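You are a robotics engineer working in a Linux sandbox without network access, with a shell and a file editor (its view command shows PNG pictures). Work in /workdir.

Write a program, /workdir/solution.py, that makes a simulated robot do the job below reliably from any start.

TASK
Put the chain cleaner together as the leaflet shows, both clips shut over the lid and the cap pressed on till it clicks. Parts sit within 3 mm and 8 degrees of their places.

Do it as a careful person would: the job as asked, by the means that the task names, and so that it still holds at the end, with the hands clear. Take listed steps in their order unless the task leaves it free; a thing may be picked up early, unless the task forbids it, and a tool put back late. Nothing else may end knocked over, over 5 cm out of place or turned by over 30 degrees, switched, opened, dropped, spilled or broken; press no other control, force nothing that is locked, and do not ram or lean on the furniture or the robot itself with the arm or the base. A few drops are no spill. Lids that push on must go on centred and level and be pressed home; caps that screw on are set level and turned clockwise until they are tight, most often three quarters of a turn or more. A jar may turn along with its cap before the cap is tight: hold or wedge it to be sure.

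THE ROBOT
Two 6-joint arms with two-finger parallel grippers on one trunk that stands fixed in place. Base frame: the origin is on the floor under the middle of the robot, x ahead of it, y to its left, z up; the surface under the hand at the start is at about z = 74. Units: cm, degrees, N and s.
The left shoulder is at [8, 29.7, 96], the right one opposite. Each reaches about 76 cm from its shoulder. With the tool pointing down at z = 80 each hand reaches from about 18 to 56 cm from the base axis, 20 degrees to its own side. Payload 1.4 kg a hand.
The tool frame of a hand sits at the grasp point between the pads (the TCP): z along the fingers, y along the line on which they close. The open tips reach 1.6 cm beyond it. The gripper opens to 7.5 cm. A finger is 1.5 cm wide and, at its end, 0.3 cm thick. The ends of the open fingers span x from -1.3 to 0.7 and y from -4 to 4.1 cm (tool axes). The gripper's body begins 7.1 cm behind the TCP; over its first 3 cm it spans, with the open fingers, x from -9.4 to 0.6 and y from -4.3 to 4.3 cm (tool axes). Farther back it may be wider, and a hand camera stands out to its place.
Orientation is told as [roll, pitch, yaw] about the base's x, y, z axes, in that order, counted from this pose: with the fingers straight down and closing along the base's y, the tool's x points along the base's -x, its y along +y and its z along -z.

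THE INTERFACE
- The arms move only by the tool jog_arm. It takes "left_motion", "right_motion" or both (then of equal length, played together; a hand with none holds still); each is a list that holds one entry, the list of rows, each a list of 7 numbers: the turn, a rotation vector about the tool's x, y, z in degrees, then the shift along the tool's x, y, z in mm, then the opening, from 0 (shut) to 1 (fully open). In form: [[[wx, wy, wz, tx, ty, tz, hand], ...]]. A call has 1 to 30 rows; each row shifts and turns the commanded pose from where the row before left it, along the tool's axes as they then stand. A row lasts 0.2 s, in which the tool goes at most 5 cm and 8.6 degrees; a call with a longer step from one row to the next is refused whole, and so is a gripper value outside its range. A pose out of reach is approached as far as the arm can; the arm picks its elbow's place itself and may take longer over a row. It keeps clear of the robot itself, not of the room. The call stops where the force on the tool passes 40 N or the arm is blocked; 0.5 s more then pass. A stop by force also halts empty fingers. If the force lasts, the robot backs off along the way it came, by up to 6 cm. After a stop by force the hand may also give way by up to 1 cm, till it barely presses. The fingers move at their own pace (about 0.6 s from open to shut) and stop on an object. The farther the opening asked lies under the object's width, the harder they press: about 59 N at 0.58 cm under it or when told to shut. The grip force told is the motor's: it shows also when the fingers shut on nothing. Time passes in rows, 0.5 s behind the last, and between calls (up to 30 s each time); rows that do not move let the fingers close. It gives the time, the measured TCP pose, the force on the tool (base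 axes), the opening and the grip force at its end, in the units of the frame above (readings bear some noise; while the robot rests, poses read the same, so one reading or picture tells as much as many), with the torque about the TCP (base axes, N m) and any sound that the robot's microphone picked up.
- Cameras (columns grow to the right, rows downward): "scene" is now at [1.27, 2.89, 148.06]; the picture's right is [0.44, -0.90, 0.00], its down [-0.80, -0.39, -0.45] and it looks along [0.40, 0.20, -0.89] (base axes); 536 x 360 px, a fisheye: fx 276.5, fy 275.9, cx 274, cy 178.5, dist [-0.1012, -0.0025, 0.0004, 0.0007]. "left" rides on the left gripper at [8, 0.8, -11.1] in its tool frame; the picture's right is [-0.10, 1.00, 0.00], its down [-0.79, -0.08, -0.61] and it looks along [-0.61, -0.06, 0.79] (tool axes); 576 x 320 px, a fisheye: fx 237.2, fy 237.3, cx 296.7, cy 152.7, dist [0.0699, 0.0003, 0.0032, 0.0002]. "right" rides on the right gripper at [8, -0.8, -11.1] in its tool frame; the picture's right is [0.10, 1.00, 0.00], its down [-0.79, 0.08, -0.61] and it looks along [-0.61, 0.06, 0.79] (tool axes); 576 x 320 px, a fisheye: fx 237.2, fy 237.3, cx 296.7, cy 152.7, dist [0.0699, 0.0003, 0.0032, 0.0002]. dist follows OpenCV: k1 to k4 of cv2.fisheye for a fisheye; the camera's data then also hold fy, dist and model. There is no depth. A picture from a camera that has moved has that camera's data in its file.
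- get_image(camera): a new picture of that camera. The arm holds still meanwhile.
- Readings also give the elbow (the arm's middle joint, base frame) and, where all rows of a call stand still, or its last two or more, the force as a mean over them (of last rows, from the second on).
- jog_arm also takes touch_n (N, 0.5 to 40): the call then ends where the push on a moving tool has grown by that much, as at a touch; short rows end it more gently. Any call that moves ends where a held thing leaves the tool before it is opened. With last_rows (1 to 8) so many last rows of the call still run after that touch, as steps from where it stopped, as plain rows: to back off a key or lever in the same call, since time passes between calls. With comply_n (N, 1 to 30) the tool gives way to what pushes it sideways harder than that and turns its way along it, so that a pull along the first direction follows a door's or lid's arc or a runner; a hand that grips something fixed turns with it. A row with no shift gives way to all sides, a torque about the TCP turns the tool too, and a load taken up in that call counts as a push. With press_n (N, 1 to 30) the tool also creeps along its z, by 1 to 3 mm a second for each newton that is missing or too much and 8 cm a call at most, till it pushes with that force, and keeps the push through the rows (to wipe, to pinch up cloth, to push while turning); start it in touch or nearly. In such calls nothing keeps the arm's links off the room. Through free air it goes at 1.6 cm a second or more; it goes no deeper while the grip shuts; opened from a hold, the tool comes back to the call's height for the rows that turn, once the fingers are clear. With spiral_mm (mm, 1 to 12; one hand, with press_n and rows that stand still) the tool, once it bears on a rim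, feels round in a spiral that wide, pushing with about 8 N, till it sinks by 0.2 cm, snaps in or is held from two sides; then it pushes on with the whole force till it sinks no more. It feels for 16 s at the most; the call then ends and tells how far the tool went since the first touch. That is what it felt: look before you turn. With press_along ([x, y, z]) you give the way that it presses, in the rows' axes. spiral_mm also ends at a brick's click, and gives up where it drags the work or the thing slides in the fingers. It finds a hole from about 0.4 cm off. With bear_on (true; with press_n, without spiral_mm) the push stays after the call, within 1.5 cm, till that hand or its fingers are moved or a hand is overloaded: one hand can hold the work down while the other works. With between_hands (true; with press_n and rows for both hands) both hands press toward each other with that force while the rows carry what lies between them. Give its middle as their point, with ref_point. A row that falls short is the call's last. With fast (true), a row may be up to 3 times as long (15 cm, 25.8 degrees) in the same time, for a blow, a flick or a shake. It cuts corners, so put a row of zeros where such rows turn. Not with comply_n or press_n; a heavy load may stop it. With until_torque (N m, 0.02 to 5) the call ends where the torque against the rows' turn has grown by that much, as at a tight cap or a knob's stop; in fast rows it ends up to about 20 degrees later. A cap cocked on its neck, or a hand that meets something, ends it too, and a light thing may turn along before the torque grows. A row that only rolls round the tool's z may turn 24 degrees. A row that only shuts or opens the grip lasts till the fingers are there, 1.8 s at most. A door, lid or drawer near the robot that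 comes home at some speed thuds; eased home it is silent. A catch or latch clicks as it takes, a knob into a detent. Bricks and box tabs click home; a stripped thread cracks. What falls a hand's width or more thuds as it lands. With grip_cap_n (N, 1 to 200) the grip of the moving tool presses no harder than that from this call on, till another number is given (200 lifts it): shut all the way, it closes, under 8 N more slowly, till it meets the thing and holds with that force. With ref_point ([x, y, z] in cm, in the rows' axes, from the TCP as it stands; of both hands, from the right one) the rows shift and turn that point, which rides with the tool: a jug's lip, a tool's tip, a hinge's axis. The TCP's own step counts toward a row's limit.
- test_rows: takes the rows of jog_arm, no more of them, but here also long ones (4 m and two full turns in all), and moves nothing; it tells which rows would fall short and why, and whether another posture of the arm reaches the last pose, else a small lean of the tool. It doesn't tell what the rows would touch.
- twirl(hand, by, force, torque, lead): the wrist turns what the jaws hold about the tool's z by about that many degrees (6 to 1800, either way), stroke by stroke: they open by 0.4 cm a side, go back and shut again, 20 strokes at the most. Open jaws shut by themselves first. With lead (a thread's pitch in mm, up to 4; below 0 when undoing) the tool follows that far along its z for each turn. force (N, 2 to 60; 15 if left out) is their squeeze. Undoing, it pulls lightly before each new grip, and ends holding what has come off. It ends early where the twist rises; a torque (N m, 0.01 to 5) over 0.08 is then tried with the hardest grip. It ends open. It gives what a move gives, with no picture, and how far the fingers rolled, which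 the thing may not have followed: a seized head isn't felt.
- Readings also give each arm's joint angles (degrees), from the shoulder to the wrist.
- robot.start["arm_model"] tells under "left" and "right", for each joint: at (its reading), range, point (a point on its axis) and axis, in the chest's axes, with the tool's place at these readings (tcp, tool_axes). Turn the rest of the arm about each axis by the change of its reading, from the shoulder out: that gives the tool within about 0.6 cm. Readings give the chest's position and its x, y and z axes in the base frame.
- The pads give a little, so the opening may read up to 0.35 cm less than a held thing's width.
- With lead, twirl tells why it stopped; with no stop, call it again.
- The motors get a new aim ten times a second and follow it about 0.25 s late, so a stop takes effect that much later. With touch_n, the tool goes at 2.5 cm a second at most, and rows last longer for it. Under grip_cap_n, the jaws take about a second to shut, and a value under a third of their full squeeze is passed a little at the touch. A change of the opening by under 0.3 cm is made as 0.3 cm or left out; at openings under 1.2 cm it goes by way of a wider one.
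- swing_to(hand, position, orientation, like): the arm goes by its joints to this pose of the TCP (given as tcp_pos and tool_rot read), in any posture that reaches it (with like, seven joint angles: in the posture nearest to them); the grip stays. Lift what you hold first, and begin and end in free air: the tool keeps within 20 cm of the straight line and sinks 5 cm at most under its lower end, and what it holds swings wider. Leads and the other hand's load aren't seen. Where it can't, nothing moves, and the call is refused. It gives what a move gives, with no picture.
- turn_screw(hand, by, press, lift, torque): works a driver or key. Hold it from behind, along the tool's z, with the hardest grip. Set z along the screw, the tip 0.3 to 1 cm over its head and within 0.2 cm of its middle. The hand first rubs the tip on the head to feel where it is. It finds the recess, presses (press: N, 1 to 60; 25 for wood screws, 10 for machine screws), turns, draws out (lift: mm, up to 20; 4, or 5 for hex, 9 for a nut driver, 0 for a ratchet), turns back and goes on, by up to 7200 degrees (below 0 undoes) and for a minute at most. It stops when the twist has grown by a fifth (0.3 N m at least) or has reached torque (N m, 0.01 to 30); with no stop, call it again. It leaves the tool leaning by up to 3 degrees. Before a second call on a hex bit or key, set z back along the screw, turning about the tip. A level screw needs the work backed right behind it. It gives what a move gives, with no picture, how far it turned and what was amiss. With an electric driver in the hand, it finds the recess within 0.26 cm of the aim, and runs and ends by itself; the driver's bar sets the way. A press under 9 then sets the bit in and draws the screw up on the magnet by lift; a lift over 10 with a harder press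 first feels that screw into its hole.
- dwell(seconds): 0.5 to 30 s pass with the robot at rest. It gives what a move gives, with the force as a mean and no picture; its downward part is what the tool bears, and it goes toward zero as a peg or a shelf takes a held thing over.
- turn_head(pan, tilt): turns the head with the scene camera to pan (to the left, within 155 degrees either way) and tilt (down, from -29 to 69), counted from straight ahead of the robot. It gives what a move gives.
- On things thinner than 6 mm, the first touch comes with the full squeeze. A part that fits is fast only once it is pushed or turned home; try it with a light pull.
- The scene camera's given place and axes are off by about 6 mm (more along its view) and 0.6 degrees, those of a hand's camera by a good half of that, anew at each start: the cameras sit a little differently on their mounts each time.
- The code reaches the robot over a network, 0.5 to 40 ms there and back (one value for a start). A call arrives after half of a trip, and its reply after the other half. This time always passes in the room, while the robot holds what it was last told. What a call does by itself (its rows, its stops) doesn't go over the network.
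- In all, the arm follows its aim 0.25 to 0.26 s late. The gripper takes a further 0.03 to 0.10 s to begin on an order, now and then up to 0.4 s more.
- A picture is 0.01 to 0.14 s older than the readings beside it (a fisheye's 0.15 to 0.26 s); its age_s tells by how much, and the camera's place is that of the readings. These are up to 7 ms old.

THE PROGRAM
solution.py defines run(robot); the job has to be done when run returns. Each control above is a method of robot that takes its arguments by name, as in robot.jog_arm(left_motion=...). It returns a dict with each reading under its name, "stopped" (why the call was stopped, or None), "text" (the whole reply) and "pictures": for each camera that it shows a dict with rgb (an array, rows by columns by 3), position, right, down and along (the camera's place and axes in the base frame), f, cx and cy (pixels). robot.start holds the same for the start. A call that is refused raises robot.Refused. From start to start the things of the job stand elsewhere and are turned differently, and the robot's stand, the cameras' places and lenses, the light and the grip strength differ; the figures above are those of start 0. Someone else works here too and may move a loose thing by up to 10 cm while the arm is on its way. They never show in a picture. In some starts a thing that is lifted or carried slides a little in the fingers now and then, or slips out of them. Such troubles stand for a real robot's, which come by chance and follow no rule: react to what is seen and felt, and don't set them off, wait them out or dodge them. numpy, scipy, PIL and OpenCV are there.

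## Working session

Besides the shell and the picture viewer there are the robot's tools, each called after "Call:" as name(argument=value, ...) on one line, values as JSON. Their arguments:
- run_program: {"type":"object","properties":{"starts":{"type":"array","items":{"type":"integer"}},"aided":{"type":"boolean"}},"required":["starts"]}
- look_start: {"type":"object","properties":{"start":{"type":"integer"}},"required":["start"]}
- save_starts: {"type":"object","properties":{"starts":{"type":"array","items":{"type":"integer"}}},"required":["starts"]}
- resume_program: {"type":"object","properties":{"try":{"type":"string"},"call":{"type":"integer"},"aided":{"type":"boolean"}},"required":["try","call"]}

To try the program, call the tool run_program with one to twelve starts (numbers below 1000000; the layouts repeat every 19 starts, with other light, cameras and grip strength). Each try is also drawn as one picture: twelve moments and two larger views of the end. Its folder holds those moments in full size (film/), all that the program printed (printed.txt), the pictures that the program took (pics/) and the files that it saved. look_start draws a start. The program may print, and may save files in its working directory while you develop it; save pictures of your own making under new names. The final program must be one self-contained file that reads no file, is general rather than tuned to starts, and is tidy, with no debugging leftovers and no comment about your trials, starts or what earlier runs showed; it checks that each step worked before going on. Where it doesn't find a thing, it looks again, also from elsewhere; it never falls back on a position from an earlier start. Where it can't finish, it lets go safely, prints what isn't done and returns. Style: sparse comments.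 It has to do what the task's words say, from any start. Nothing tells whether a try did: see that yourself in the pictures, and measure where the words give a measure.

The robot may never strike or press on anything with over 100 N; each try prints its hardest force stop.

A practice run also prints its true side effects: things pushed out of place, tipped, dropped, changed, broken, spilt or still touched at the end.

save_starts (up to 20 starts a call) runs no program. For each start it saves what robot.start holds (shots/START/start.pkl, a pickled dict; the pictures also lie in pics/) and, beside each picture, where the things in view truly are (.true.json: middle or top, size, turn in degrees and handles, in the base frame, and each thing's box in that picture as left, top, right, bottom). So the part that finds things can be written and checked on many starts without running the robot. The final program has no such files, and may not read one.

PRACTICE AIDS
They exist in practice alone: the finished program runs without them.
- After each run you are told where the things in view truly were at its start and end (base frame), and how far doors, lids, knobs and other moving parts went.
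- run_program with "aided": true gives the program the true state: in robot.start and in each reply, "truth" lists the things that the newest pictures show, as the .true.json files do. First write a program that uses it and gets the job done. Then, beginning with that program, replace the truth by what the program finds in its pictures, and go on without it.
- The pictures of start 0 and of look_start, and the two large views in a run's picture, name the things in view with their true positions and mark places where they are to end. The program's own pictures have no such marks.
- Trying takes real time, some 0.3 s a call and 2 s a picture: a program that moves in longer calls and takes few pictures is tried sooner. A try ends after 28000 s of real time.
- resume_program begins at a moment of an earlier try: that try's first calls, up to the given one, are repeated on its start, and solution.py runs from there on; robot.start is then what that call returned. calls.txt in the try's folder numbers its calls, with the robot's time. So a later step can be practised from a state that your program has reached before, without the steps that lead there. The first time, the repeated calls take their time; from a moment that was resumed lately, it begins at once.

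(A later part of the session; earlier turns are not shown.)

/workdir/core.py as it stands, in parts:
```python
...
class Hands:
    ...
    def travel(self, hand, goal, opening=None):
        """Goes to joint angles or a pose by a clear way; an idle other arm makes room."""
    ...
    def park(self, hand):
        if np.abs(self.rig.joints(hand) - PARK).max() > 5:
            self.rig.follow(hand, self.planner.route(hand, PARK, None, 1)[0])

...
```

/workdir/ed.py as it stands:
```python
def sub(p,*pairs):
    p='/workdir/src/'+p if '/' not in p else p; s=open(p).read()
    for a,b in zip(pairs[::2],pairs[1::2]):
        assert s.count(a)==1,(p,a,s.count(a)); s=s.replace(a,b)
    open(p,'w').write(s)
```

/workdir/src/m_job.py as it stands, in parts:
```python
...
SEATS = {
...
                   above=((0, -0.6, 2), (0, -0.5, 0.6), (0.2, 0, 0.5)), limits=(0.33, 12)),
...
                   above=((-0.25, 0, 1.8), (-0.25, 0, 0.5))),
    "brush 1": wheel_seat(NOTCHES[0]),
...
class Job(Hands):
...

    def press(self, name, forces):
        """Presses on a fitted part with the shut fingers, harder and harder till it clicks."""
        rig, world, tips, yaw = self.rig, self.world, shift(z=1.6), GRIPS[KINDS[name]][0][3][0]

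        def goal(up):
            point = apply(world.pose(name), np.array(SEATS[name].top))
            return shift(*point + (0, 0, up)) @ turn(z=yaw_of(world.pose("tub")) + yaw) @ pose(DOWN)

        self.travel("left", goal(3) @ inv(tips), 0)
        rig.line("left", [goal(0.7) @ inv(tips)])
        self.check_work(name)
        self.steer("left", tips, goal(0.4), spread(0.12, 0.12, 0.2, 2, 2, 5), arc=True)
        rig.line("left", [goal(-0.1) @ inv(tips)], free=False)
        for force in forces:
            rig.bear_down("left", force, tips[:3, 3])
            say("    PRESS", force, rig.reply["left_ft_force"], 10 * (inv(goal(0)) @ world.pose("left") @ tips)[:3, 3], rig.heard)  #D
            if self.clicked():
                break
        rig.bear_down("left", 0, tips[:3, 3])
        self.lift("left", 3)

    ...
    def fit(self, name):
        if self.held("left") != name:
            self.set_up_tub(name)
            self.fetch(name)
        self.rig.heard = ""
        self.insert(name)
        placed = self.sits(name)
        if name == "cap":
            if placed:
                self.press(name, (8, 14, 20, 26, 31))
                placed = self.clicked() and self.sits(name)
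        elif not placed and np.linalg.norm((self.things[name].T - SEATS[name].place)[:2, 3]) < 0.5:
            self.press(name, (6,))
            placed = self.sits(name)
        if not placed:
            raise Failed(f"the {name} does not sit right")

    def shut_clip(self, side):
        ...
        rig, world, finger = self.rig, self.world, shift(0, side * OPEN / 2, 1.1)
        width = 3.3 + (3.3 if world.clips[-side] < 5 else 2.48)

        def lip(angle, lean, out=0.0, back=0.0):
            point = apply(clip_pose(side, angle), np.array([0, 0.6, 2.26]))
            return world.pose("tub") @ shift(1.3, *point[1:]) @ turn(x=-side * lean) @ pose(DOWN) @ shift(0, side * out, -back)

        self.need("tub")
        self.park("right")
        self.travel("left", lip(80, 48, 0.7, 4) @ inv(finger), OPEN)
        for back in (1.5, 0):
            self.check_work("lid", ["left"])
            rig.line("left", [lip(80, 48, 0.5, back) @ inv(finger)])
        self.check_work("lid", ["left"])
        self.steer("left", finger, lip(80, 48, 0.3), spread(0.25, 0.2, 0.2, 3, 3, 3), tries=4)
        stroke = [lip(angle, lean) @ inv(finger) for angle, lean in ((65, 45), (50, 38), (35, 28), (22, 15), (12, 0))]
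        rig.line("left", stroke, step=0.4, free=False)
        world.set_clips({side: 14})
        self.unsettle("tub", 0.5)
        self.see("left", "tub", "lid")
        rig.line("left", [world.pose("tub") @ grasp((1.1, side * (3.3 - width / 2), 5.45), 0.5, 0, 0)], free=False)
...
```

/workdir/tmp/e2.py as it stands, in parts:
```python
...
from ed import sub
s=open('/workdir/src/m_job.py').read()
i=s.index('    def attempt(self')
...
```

View /workdir/tmp/a.png

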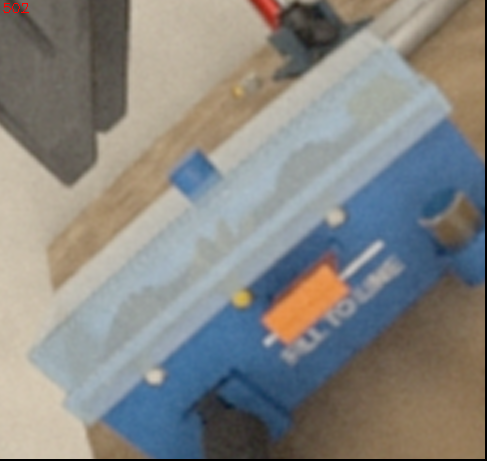

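```bash
cd /workdir && export OMP_NUM_THREADS=1; python3 - <<'E'
from ed import sub
sub('m_job.py','''    def press(self, name, forces):''','''    def press(self, name, forces, aside=0.0):''',
'''np.array(SEATS[name].top))
''','''np.array(SEATS[name].top) + (0, aside, 0))
''',
'''        elif not placed and np.linalg.norm((self.things[name].T - SEATS[name].place)[:2, 3]) < 0.5:
            self.press(name, (6,))
''','''        elif (name == "lid" or not placed) and np.linalg.norm((self.things[name].T - SEATS[name].place)[:2, 3]) < 0.5:
            self.press(name, (20,) if name == "lid" else (6,))
''',
'''        self.park("right")
        self.travel("left", lip(80''','''        self.park("right")
        if world.clips[side] < 80:
            rig.heard = ""
            self.press("lid", (22,), 1.3 * side)
        self.travel("left", lip(80''')
E
grep -v "stops so far" runs/031_start16/log.txt | awk '/\[44[0-9]\]/,/FAILED/' | grep -v "view" | cut -c5-112 | head -26; python3 show.py 031 16 lid,tub,+25 2 450 455 456
```

```text
  [445] l lid 0.70 tub 0.39 rel.err [ 2.1  1.  -1. ] 0.3 true [32.   0.3 47. ] y0 t1
  [446] r lid 0.66 tub 0.84 rel.err [1.6 0.9 0.2] 0.4 true [32.   0.3 47. ] y0 t1
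  [448] l lid 0.69 tub 0.53 rel.err [ 2.2  0.2 -0.1] 0.1 true [32.9  0.8 19. ] y0 t1
  [449] r lid 0.85 tub 0.90 rel.err [ 1.6  0.1 -0.5] 0.1 true [32.9  0.8 19. ] y0 t1
  [451] l lid 0.70 tub 0.13 rel.err [ 1.3 -0.4  0.4] 0.1 true [ 0.1 -0.2 11. ] y0 t1
  [452] r lid 0.85 tub 0.91 rel.err [ 0.6 -0.4  0.4] 0.0 true [ 0.1 -0.2 11. ] y0 t1
  [455] l lid 0.72 tub 0.14 rel.err [ 0.3 -0.5 -0.3] -0.1 true [1.  0.4 9. ] y0 t1
  [456] r lid 0.85 tub 0.91 rel.err [ 0.4 -0.4 -0.2] -0.2 true [1.  0.4 9. ] y0 t1
HOP lid 0 0 [0. 0. 0.] [-0.1  0.3 -0.1] 0.8
HOP lid 1 4 [ 0.1 -0.1  0. ] [0.3 0.2 0. ] 0.5
  [465] l lid 0.74 tub 0.14 rel.err [ 0.4 -0.6  0.4] 0.0 true [1.  0.4 6. ] y0 t1
  [466] r lid 0.87 tub 0.91 rel.err [ 0.  -0.4  0.4] 0.0 true [1.  0.4 6. ] y0 t1
HOP lid 2 4 [-0.1 -0.2  0. ] [-0.4  0.1 -0.2] 0.6
HOP lid 3 2 [ 0.2 -0.2  0.3] [-0.6 -0.9 -0. ] 0.6
  [477] l lid 0.74 tub 0.12 rel.err [ 0.5  0.8 -0.4] 0.1 true [ 0.7 -1.   8. ] y0 t1
  [478] r lid 0.86 tub 0.92 rel.err [ 0.3  0.9 -0.4] 0.1 true [ 0.7 -1.   8. ] y0 t1
HOP lid 4 0 [ 0.2 -0.2  0.3] [-0.6  0.   0.1] 0.5
HOP lid 5 1 [ 0.2 -0.1  0.4] [-0.8 -0.1  0.4] 0.4
  [484] l lid 0.73 tub 0.11 rel.err [-0.2 -0.5 -0.9] 0.3 true [ 1.5 -0.5  9. ] y0 t1
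  [485] r lid 0.84 tub 0.91 rel.err [ 0.1 -0.2 -0.4] 0.3 true [ 1.5 -0.5  9. ] y0 t1
HOP lid 6 0 [ 0.5 -0.3  0. ] [-0.2 -0.1  0.4] 0.6
HOP lid 7 1 [ 0.2 -0.3 -0.4] [-0.6  0.1 -0.2] 0.4
  [492] l lid 0.74 tub 0.73 rel.err [ 0.3  0.4 -0.2] -1.3 true [35.3 -1.2 20. ] y0 t0
  [493] r lid 0.90 tub 0.91 rel.err [ 0.   0.1 -0.2] -0.8 true [35.3 -1.2 20. ] y0 t0
  [495] l lid 0.68 tub 0.58 rel.err [ 0.4 -0.3 -0.3] -0.1 true [34.8 -0.3 20. ] y0 t1
  [496] r lid 0.90 tub 0.91 rel.err [ 0.4 -0.3 -0.3] -0.0 true [34.8 -0.3 20. ] y0 t1
```

View /workdir/tmp/s.png

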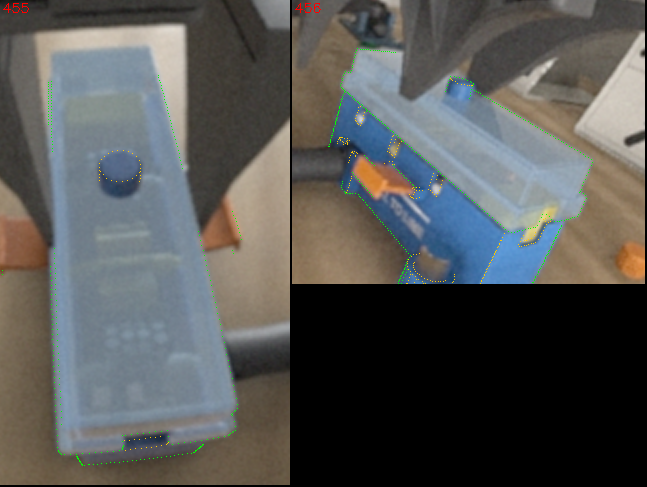

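```bash
cd /workdir && ls && wc -l src/* && cat build.sh && cat src/m_job.py
```

```text
__pycache__
build.sh
core.py
crop.py
dev.py
ed.py
exp.py
exp_r.py
exp_self.py
exp_sp.py
exp_sw.py
fl.sh
geo.py
lay.pkl
lg.sh
lib0.py
lib1.py
mont.py
off.py
pics
plotlay.py
raw.py
relerr.py
rep.py
res.sh
runs
shots
show.py
shp.py
solution.py
src
src_027
start0
t1.py
t10.py
t11.py
t12.py
t13.py
t14.py
t15.py
t16.py
t17.py
t18.py
t19.py
t2.py
t20.py
t21.py
t22.py
t23.py
t24.py
t25.py
t26.py
t27.py
t28.py
t3.py
t30.py
t31.py
t32.py
t33.py
t34.py
t4.py
t5.py
t6.py
t7.py
t8.py
t9.py
tmp
tubm.py
    98 src/a_base.py
    77 src/b_shapes.py
    62 src/c_models.py
   127 src/d_picture.py
    74 src/e_kin.py
   312 src/g_world.py
   176 src/h_rig.py
   152 src/i_find.py
   288 src/j_plan.py
   235 src/k_hands.py
   439 src/m_job.py
    11 src/z_run.py
  2051 total
#!/bin/bash
cd /workdir; cat src/[a-y]_*.py > core.py
if [ "$1" = final ]; then cat core.py src/z_run.py | grep -v '#D$' > solution.py; else cat core.py dev.py ${1:-exp.py} > solution.py; fi
python3 -m py_compile solution.py


# ---------------------------------------------------------------- the job

class Seat:
    """A part's place, how far above it the part meets a rim, and the play that it has there."""

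    def __init__(self, place, entry, play, turns, top, base="tub", tip=(0, 0, 0), span=(0, 0), floor=0.0, dip=0.45,
                 above=((0.2, 0, 0.5),), lead=(0, 0), sight=(0, 1, 0), limits=(0.27, 6)):
        self.place, self.entry, self.play, self.base = shift(*place), entry, np.array(play), base
        self.tolerance = spread(*0.75 * self.play, 0.12, *turns)
        self.tip = shift(*tip)  # the point that goes in first
        self.ends = np.array([(*span, 0)]) * [[1], [-1]]  # from there to both ends that must sink in
        self.floor = floor  # the fingertips stay above this
        self.top = top  # where to press on the part
        self.above = above  # the way down to the opening
        self.lead = np.array([*lead, 0])  # where to aim first
        self.dip, self.sight, self.limits = dip, sight, limits

    def chance(self, errors, soft):
        x, y, yaw = np.abs(np.moveaxis(errors, -1, 0))
        return sigmoid((self.play[0] - x) / soft) * sigmoid((self.play[1] - y - yaw * self.ends[0, 0]) / soft)


def wheel_seat(x):
    return Seat((x, 0, 4.1), 0.97, (0.12, 0.05), (1.2, 8, 1.5), (0, 0, 1.6), span=(0, 1.5), floor=4.9, limits=(0.3, 10))


SEATS = {
    "magnet": Seat((*CUP, 0.35), 1.05, (0.055, 0.055), (2, 2, 10), (0, 0, 2.2),
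                   above=((0, -0.6, 2), (0, -0.5, 0.6), (0.2, 0, 0.5)), limits=(0.33, 12)),
    "sponge": Seat((6.11, 0, 0.35), 3.25, (0.11, 0.12), (1.2, 1.2, 1.5), (0, 0, 5.35), floor=5.05,
                   above=((-0.25, 0, 1.8), (-0.25, 0, 0.5))),
    "brush 1": wheel_seat(NOTCHES[0]),
    "paddle": wheel_seat(NOTCHES[1]),
    "brush 2": wheel_seat(NOTCHES[2]),
    "handle": Seat((SLOT - 0.04, -6.72, 0.2), 2.42, (0.05, 0.06), (1.5, 1.5, 2), (0, 2.3, 2.1), tip=(0, 4.3, 0), dip=0.3,
                   above=((0, -0.6, 1.5), (0, -0.6, 0.6), (0.2, -0.05, 0.5)), lead=(0.04, 0.05), sight=(-0.75, 0.65, 0), limits=(0.3, 6)),
    "lid": Seat((0, 0, 4.25), 0.55, (0.07, 0.06), (0.8, 0.5, 0.35), (-1.5, 0, 2.8), span=(7.5, 0), dip=0.35,
                above=((3.5, 0, 1.4), (0.2, 0, 1.4), (0.2, 0, 0.5)), limits=(0.25, 1.3)),
    "cap": Seat((0, 0, 3.05), 0.62, (0.055, 0.055), (1.5, 1.5, 15), (0, 0, 1.26), base="lid", dip=0.35, limits=(0.35, 8)),
}
HEAD_VIEWS = ((35, 55), (-18, 55), (10, 55))
GAP = 0.25
SLIM = 1.5


class Job(Hands):
    def __init__(self, robot):
        super().__init__(robot)
        self.site, self.done = None, []

    def unknown(self):
        return [name for name, thing in self.things.items() if thing.T is None]

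    def scan(self, views=HEAD_VIEWS):
        """Maps the table with the head camera. Gives, for each missing thing, places where it may be."""
        hints = []
        for hand in HANDS:
            self.park(hand)
        for pan, tilt in views:
            self.rig.turn_head(pan, tilt)
            picture = self.rig.look("scene")
            self.finder.map(picture)
            for name in self.unknown():
                hints += [(score, name, T[:3, 3]) for score, T in self.finder.search(picture, name, 6) if score > 0.3]
        return [hint[1:] for hint in sorted(hints, key=lambda h: (h[1] != "tub", -h[0]))]

    def inspect(self, point):
        """Looks at a place from near by, and takes in whatever missing thing shows there."""
        views = [(*self.planner.view(hand, point[None], lambda d: 1.5 * (1 + d[2]) + 4 * bool(self.held(hand))), hand) for hand in HANDS]
        _, q, hand = min(views, key=lambda v: v[0])
        if q is None:
            return
        self.travel(hand, q, None if self.held(hand) else OPEN)
        self.see(hand, *[name for name, thing in self.things.items() if thing.T is not None and thing.parent is None])
        for name in self.unknown():
            self.finder.identify(self.picture, name)
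        self.finder.map(self.picture)

    def search(self, *wanted):
        """Looks till the wanted things are known: where they were, where the head camera hints, then everywhere."""
        def visit(places):
            looked = []
            for name, point in places:
                if set(wanted) & set(self.unknown()) and name in self.unknown() and all(np.linalg.norm(point - p) > 5 for p in looked):
                    looked.append(point)
                    self.inspect(np.r_[point[:2], TABLE + 1.5])

        visit([(name, self.things[name].last) for name in wanted if self.things[name].last is not None])
        for thorough in (False, True):
            missing = [name for name in wanted if name in self.unknown()]
            if missing:
                visit([hint for hint in self.scan() if hint[0] in missing])
            if missing and thorough:
                spots = self.finder.blind_spots()
                visit([(name, point) for point in spots for name in missing])

    def prepare(self):
        for hand in HANDS:
            self.rig.follow(hand, self.rig.joint_path(hand, [PARK]), OPEN)
            self.see(hand)
        for name, point in self.scan():
            if name in self.unknown() and name == "tub":
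                self.inspect(point)
        self.search(*KINDS)

    def need(self, name):
        """Finds a thing, and whatever else has gone from its place, so that nothing is set on it."""
        lost = [n for n in self.unknown() if n == name or self.things[n].last is not None]
        self.search(*lost)
        for n in lost:
            self.things[n].last = None
        if name in self.unknown():
            raise Failed(f"the {name} was not found")

    def move(self, name):
        _, pick, goal = self.planner.transfer(name, self.goals(name), name != "tub")
        if pick is None:
            raise Failed(f"the {name} is out of reach")
        say("  move", name, pick.hand, round(pick.cost, 1), goal[:2, 3], round(yaw_of(goal)))  #D
        self.take(name, pick)
        self.put_down(pick.hand, name, goal)

    def misplaced(self, coming=None):
        """Chooses the site for the work, where the left hand works well and the right one can watch.
        Gives the things to be moved for it."""
        self.need("tub")
        tub, site = self.world.pose("tub"), self.planner.work_pose()
        patience = np.inf if "handle" in self.done else 6 if self.done else 3
        placed = self.things["tub"].parent is None and self.planner.work_cost(tub) < self.planner.work_cost(site) + patience
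        self.site = tub if placed else site
        return [name for name in self.planner.in_the_way(self.site) if not (placed and name == coming)] + ["tub"] * (not placed)

    def goals(self, name):
        if name == "tub":
            return [(0, self.site)] + [(5 + abs(a) / 60, self.site @ turn(z=a)) for a in (45, -45, 75, -75, 105, -105)]
        return self.planner.spots(name, self.site)[:150]

    def set_up_tub(self, coming):
        for _ in range(8):
            names = self.misplaced(coming)
            if not names:
                return
            self.move(names[0])
        raise Failed("the tub could not be set up")

    def fetch(self, name):
        for hop in range(4):
            self.need(name)
            picks = self.planner.picks(name, "left", True)
            if picks and picks[0].cost < 2.5 + 2 * hop:
                return self.take(name, picks[0])
            self.move(name)
        raise Failed(f"the {name} could not be taken")

    def holding(self, name, x, y, z):
        """The left hand's pose that has the part so far from its mouth."""
        return self.mouth(name) @ shift(x, y, z) @ inv(self.things[name].T @ SEATS[name].tip)

    def watch(self, name):
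        """Sets the right hand's camera to see a part's place from the front, out of the left hand's way."""
        seat, planner, width = SEATS[name], self.planner, self.rig.arms["left"].width + 1
        poses = [self.holding(name, *at) for at in ((0, 0, 0), (0, 0, -seat.entry), (0, 0, 3.5), seat.above[0])]
        joints = [q for q in (self.rig.solve("left", T) for T in poses) if q is not None] + [self.rig.joints("left")]
        claims, palm = [planner.claim("left", q, width) for q in joints], [(None, MODELS["palm"][0], poses[0], None)]
        length = 1 + seat.ends[0, 0]
        points = apply(self.mouth(name), box(-length, length, -0.3 * length, 0.3 * length, -2, 2))
        front, own = self.world.pose("tub")[:3, :3] @ seat.sight, unit(points.mean(0) - apply(poses[0], np.array(LENS)))
        for extra in (0, 1.5, 3.5):
            _, q = planner.view("right", points, lambda d: 4 * (d @ own) ** 2 + (1 - d @ front), SLIM,
                                [(centres, radii + extra) for centres, radii in claims], palm, aside=38)
            if q is not None:
                self.travel("right", q, SLIM)
                if self.rig.hindrance("left", joints, width) != "arm":
                    return self.unsettle_arm("right")
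        raise Failed("the right hand finds no place to watch from")

    def check_work(self, name, hands=HANDS):
        """Updates the part and the tub, and makes sure that both are there."""
        work, there = [name, "tub"] + ["lid"] * (name == "cap"), []
        for hand in hands:
            there.append(self.check_grip(hand, *work) if self.held(hand) == name else self.see(hand, *work))
        if all(not seen["tub"] and not seen.get("lid") for seen in there):
            if not self.finder.identify(self.picture, "tub"):
                self.lose("tub")
            raise Moved("the tub is not where it was")
        return [seen[name] for seen in there]

    def mouth(self, name):
        seat = SEATS[name]
        return self.world.pose(seat.base) @ shift(z=seat.entry) @ seat.place @ seat.tip

    def offset(self, name):
        """The part's error from its mouth in x, y and yaw, and the height of its higher end."""
        T = inv(self.mouth(name)) @ self.world.pose(name) @ SEATS[name].tip
        return np.r_[T[:2, 3], np.radians(yaw_of(T))], apply(T, SEATS[name].ends)[:, 2].max()

    def approach(self, name):
        above = SEATS[name].above
        for points in (above[:1], above[1:]):
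            if points:
                self.check_work(name)
                self.rig.line("left", [self.holding(name, *point) for point in points])

    def start_afresh(self, name):
        """Goes back up, and doubts what the pictures have told so far."""
        self.rig.line("left", [self.holding(name, *point) for point in SEATS[name].above[::-1]])
        for moved in (name, "tub"):
            self.unsettle(moved)
        for hand in HANDS:
            self.unsettle_arm(hand)

    def engage(self, name):
        """Sets the part down on its opening by the shoulder alone, hop after hop, till it sinks in.
        Each miss tells where the opening is not."""
        rig, thing, seat = self.rig, self.things[name], SEATS[name]
        guesses = self.planner.random.standard_t(4, (3000, 3)) * (0.05, 0.05, 0.001 * seat.ends[0, 0]) + seat.lead
        belief, rim = np.ones(len(guesses)), 0.0

        def swung(height):
            return rig.joints("left") + np.eye(6)[1] * (height - self.offset(name)[1]) / down[2]

        for hop in range(24):
            if hop % 8 == 0:
                if hop:
                    self.start_afresh(name)
                self.approach(name)
                belief, rim = belief ** 0.6, 0.0
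            down = rig.arms["left"].kin.jacobian(rig.joints("left"), self.mouth(name)[:3, 3])[:3, 1]
            aim = guesses[(seat.chance(guesses[:500, None] - guesses, 0.02) @ belief).argmax()] if hop else seat.lead
            for _ in range(1 if hop % 8 else 2):
                if hop % 2 == 0:
                    self.check_work(name)
                goal = shift(*down * GAP / down[2]) @ self.mouth(name) @ pose(rot((0, 0, aim[2])), (*aim[:2], rim))
                self.steer("left", thing.T @ seat.tip, goal, seat.tolerance, arc=True)
                if self.offset(name)[1] > rim + GAP + 0.9:
                    raise Failed(f"something is in the way of the {name}")
            inside = rig.tool_at("left", swung(rim - 0.12))
            deeper = shift(*-0.08 * unit(down[:2]), -seat.dip) @ inside
            rig.follow("left", [swung(rim - 0.12)] * 3 + rig.straight("left", [inside, deeper], 0.15), free=False)
            landed, height = self.offset(name)
            say("    HOP", name, hop, self.steered, 10 * aim * (1, 1, 5.7), 10 * landed * (1, 1, 5.7), round(10 * height, 1))  #D
            self.unsettle("tub", 0.15)
            if height < rim - 0.17:
                self.unsettle("tub")
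                self.unsettle(name, 0.5)
                self.check_work(name)
                say("    IN?", round(10 * self.offset(name)[1], 1))  #D
                if self.offset(name)[1] < rim - 0.17:
                    return
            landed[:2] -= (down @ self.mouth(name)[:3, :2]) / down[2] * min(0, height - rim)
            belief *= 1 - 0.8 * seat.chance(landed - guesses, 0.012)
            rim += 0.5 * np.clip(self.offset(name)[1] - rim, -0.05, 0.15)
            rig.follow("left", [swung(rim + GAP + 0.1)])
        raise Failed(f"the {name} does not go in")

    def lower(self, name):
        """Leads an engaged part down to its seat."""
        world, seat, before = self.world, SEATS[name], np.inf
        for push in range(7):
            height = self.offset(name)[1]
            tips = (inv(world.pose(seat.base)) @ world.pose("left") @ shift(z=1.6))[2, 3] - seat.floor
            left = min(height + seat.entry, tips)
            say("    DOWN", push, round(height + seat.entry, 2), round(tips, 2), self.rig.reply["left_ft_force"])  #D
            if left < 0.14 or left < (0.32 if push < 4 else max(0.4, seat.entry / 2)) and before - left < 0.04:
                return
            step = min(left + 0.1 + 0.12 * push, max(1.0, left / 2), tips)
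            self.rig.line("left", [self.holding(name, 0, 0, height - step)], step=0.3, free=False)
            self.unsettle("tub")
            self.unsettle(name, 0.3)
            self.check_work(name)
            before = left
        raise Failed(f"the {name} jams")

    def insert(self, name):
        """Brings the held part into its place and lets it go."""
        seat = SEATS[name]
        checkpoint(self, "insert")  #D
        self.travel("left", shift(z=2.5) @ self.holding(name, *seat.above[0]))
        self.unsettle(name, 0.3)
        self.unsettle("tub", 0.3)
        self.check_grip("left", name, "tub")
        self.watch(name)
        self.engage(name)
        self.lower(name)
        self.let_go("left", name, 0.45)
        self.world.put(name, seat.base, seat.place, np.zeros(6))
        self.lift("left", 4)

    def sits(self, name):
        """Looks at a part that was let go, and tells whether it is in its place."""
        seat = SEATS[name]
        self.unsettle("tub", 0.5)
        self.unsettle(name)
        if True not in self.check_work(name):
            self.lose(name)
            raise Failed(f"the {name} is not in its place")
        T, axis = inv(seat.place) @ self.things[name].T, 1 if self.things[name].kind in (*REST, "handle") else 2
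        distance, angle = np.linalg.norm((T @ seat.tip - seat.tip)[:3, 3]), np.degrees(np.arccos(min(1, T[axis, axis])))
        say("    SEATED", name, 10 * (T @ seat.tip - seat.tip)[:3, 3], round(angle, 1))  #D
        return distance < seat.limits[0] and angle < seat.limits[1]

    def press(self, name, forces, aside=0.0):
        """Presses on a fitted part with the shut fingers, harder and harder till it clicks."""
        rig, world, tips, yaw = self.rig, self.world, shift(z=1.6), GRIPS[KINDS[name]][0][3][0]

        def goal(up):
            point = apply(world.pose(name), np.array(SEATS[name].top) + (0, aside, 0))
            return shift(*point + (0, 0, up)) @ turn(z=yaw_of(world.pose("tub")) + yaw) @ pose(DOWN)

        self.travel("left", goal(3) @ inv(tips), 0)
        rig.line("left", [goal(0.7) @ inv(tips)])
        self.check_work(name)
        self.steer("left", tips, goal(0.4), spread(0.12, 0.12, 0.2, 2, 2, 5), arc=True)
        rig.line("left", [goal(-0.1) @ inv(tips)], free=False)
        for force in forces:
            rig.bear_down("left", force, tips[:3, 3])
            say("    PRESS", force, rig.reply["left_ft_force"], 10 * (inv(goal(0)) @ world.pose("left") @ tips)[:3, 3], rig.heard)  #D
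            if self.clicked():
                break
        rig.bear_down("left", 0, tips[:3, 3])
        self.lift("left", 3)

    def clicked(self):
        return "snap" in self.rig.heard or "click" in self.rig.heard

    def fit(self, name):
        if self.held("left") != name:
            self.set_up_tub(name)
            self.fetch(name)
        self.rig.heard = ""
        self.insert(name)
        placed = self.sits(name)
        if name == "cap":
            if placed:
                self.press(name, (8, 14, 20, 26, 31))
                placed = self.clicked() and self.sits(name)
        elif (name == "lid" or not placed) and np.linalg.norm((self.things[name].T - SEATS[name].place)[:2, 3]) < 0.5:
            self.press(name, (20,) if name == "lid" else (6,))
            placed = self.sits(name)
        if not placed:
            raise Failed(f"the {name} does not sit right")

    def shut_clip(self, side):
        """Swings a clip up with one finger of the leaning hand, then squeezes it home."""
        rig, world, finger = self.rig, self.world, shift(0, side * OPEN / 2, 1.1)
        width = 3.3 + (3.3 if world.clips[-side] < 5 else 2.48)

        def lip(angle, lean, out=0.0, back=0.0):
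            point = apply(clip_pose(side, angle), np.array([0, 0.6, 2.26]))
            return world.pose("tub") @ shift(1.3, *point[1:]) @ turn(x=-side * lean) @ pose(DOWN) @ shift(0, side * out, -back)

        self.need("tub")
        self.park("right")
        if world.clips[side] < 80:
            rig.heard = ""
            self.press("lid", (22,), 1.3 * side)
        self.travel("left", lip(80, 48, 0.7, 4) @ inv(finger), OPEN)
        for back in (1.5, 0):
            self.check_work("lid", ["left"])
            rig.line("left", [lip(80, 48, 0.5, back) @ inv(finger)])
        self.check_work("lid", ["left"])
        self.steer("left", finger, lip(80, 48, 0.3), spread(0.25, 0.2, 0.2, 3, 3, 3), tries=4)
        stroke = [lip(angle, lean) @ inv(finger) for angle, lean in ((65, 45), (50, 38), (35, 28), (22, 15), (12, 0))]
        rig.line("left", stroke, step=0.4, free=False)
        world.set_clips({side: 14})
        self.unsettle("tub", 0.5)
        self.see("left", "tub", "lid")
        rig.line("left", [world.pose("tub") @ grasp((1.1, side * (3.3 - width / 2), 5.45), 0.5, 0, 0)], free=False)
        rig.heard = ""
        for force in (15, 25, 36, 48):
            rig.grip("left", 0, force)
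            reached = rig.arms["left"].width
            say("    CLIP", side, force, reached, rig.reply["left_grasp_force"], rig.heard)  #D
            if self.clicked() or reached < width:
                break
        rig.grip("left", OPEN)
        self.lift("left", 4)
        self.unsettle("tub")
        if not self.clicked() and abs(reached - width + 0.1) > 0.15:
            raise Failed("a clip does not shut")
        world.set_clips({side: 0})
        self.check_work("lid", ["left"])

    def recover(self, keep=None):
        """Frees the hands and puts down what they hold, except for a part to be kept for another try."""
        for hand in HANDS:
            self.rig.reset_command(hand)
        self.separate()
        for hand in HANDS:
            name = self.held(hand)
            if name and self.rig.arms[hand].width < 0.6:
                self.lose(name)
            if self.world.pose(hand)[2, 3] < TABLE + 11:
                if not self.held(hand) and self.rig.arms[hand].opening == 0:
                    self.rig.grip(hand, self.rig.arms[hand].width + 1)
                self.lift(hand, 4)
        for hand in HANDS:
            name = self.held(hand)
            if name and (self.misplaced() or (hand, name) != ("left", keep)):
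                goal = self.planner.set_down(name, self.goals(name))
                if goal is None:
                    raise Failed(f"there is no place for the {name}")
                self.put_down(hand, name, goal)

    def attempt(self, step, *arguments, tries=7):
        keep = None
        for n in range(tries):
            try:
                if n:
                    self.recover(keep)
                say("STEP", step.__name__, arguments, n)  #D
                checkpoint(self)  #D
                return step(*arguments)
            except Failed as reason:
                say("  FAILED", reason)  #D
                checkpoint(self, "failed")  #D
                keep = arguments[0] if isinstance(reason, Moved) and step == self.fit else None
                if n == tries - 1:
                    raise

    def withdraw(self):
        self.recover(None)
        for hand in HANDS:
            self.park(hand)

    def assemble(self):
        """Does the steps in the leaflet's order. Gives those that are not done, and why."""
        steps = {name: (self.fit, name) for name in SEATS if name != "cap"}
        steps.update({"back clip": (self.shut_clip, 1), "front clip": (self.shut_clip, -1), "cap": (self.fit, "cap")})
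        try:
            self.attempt(self.prepare, tries=3)
            for name, step in steps.items():
                self.attempt(*step)
                self.done.append(name)
        except Failed as reason:
            return [name for name in steps if name not in self.done], reason
        return [], None
```

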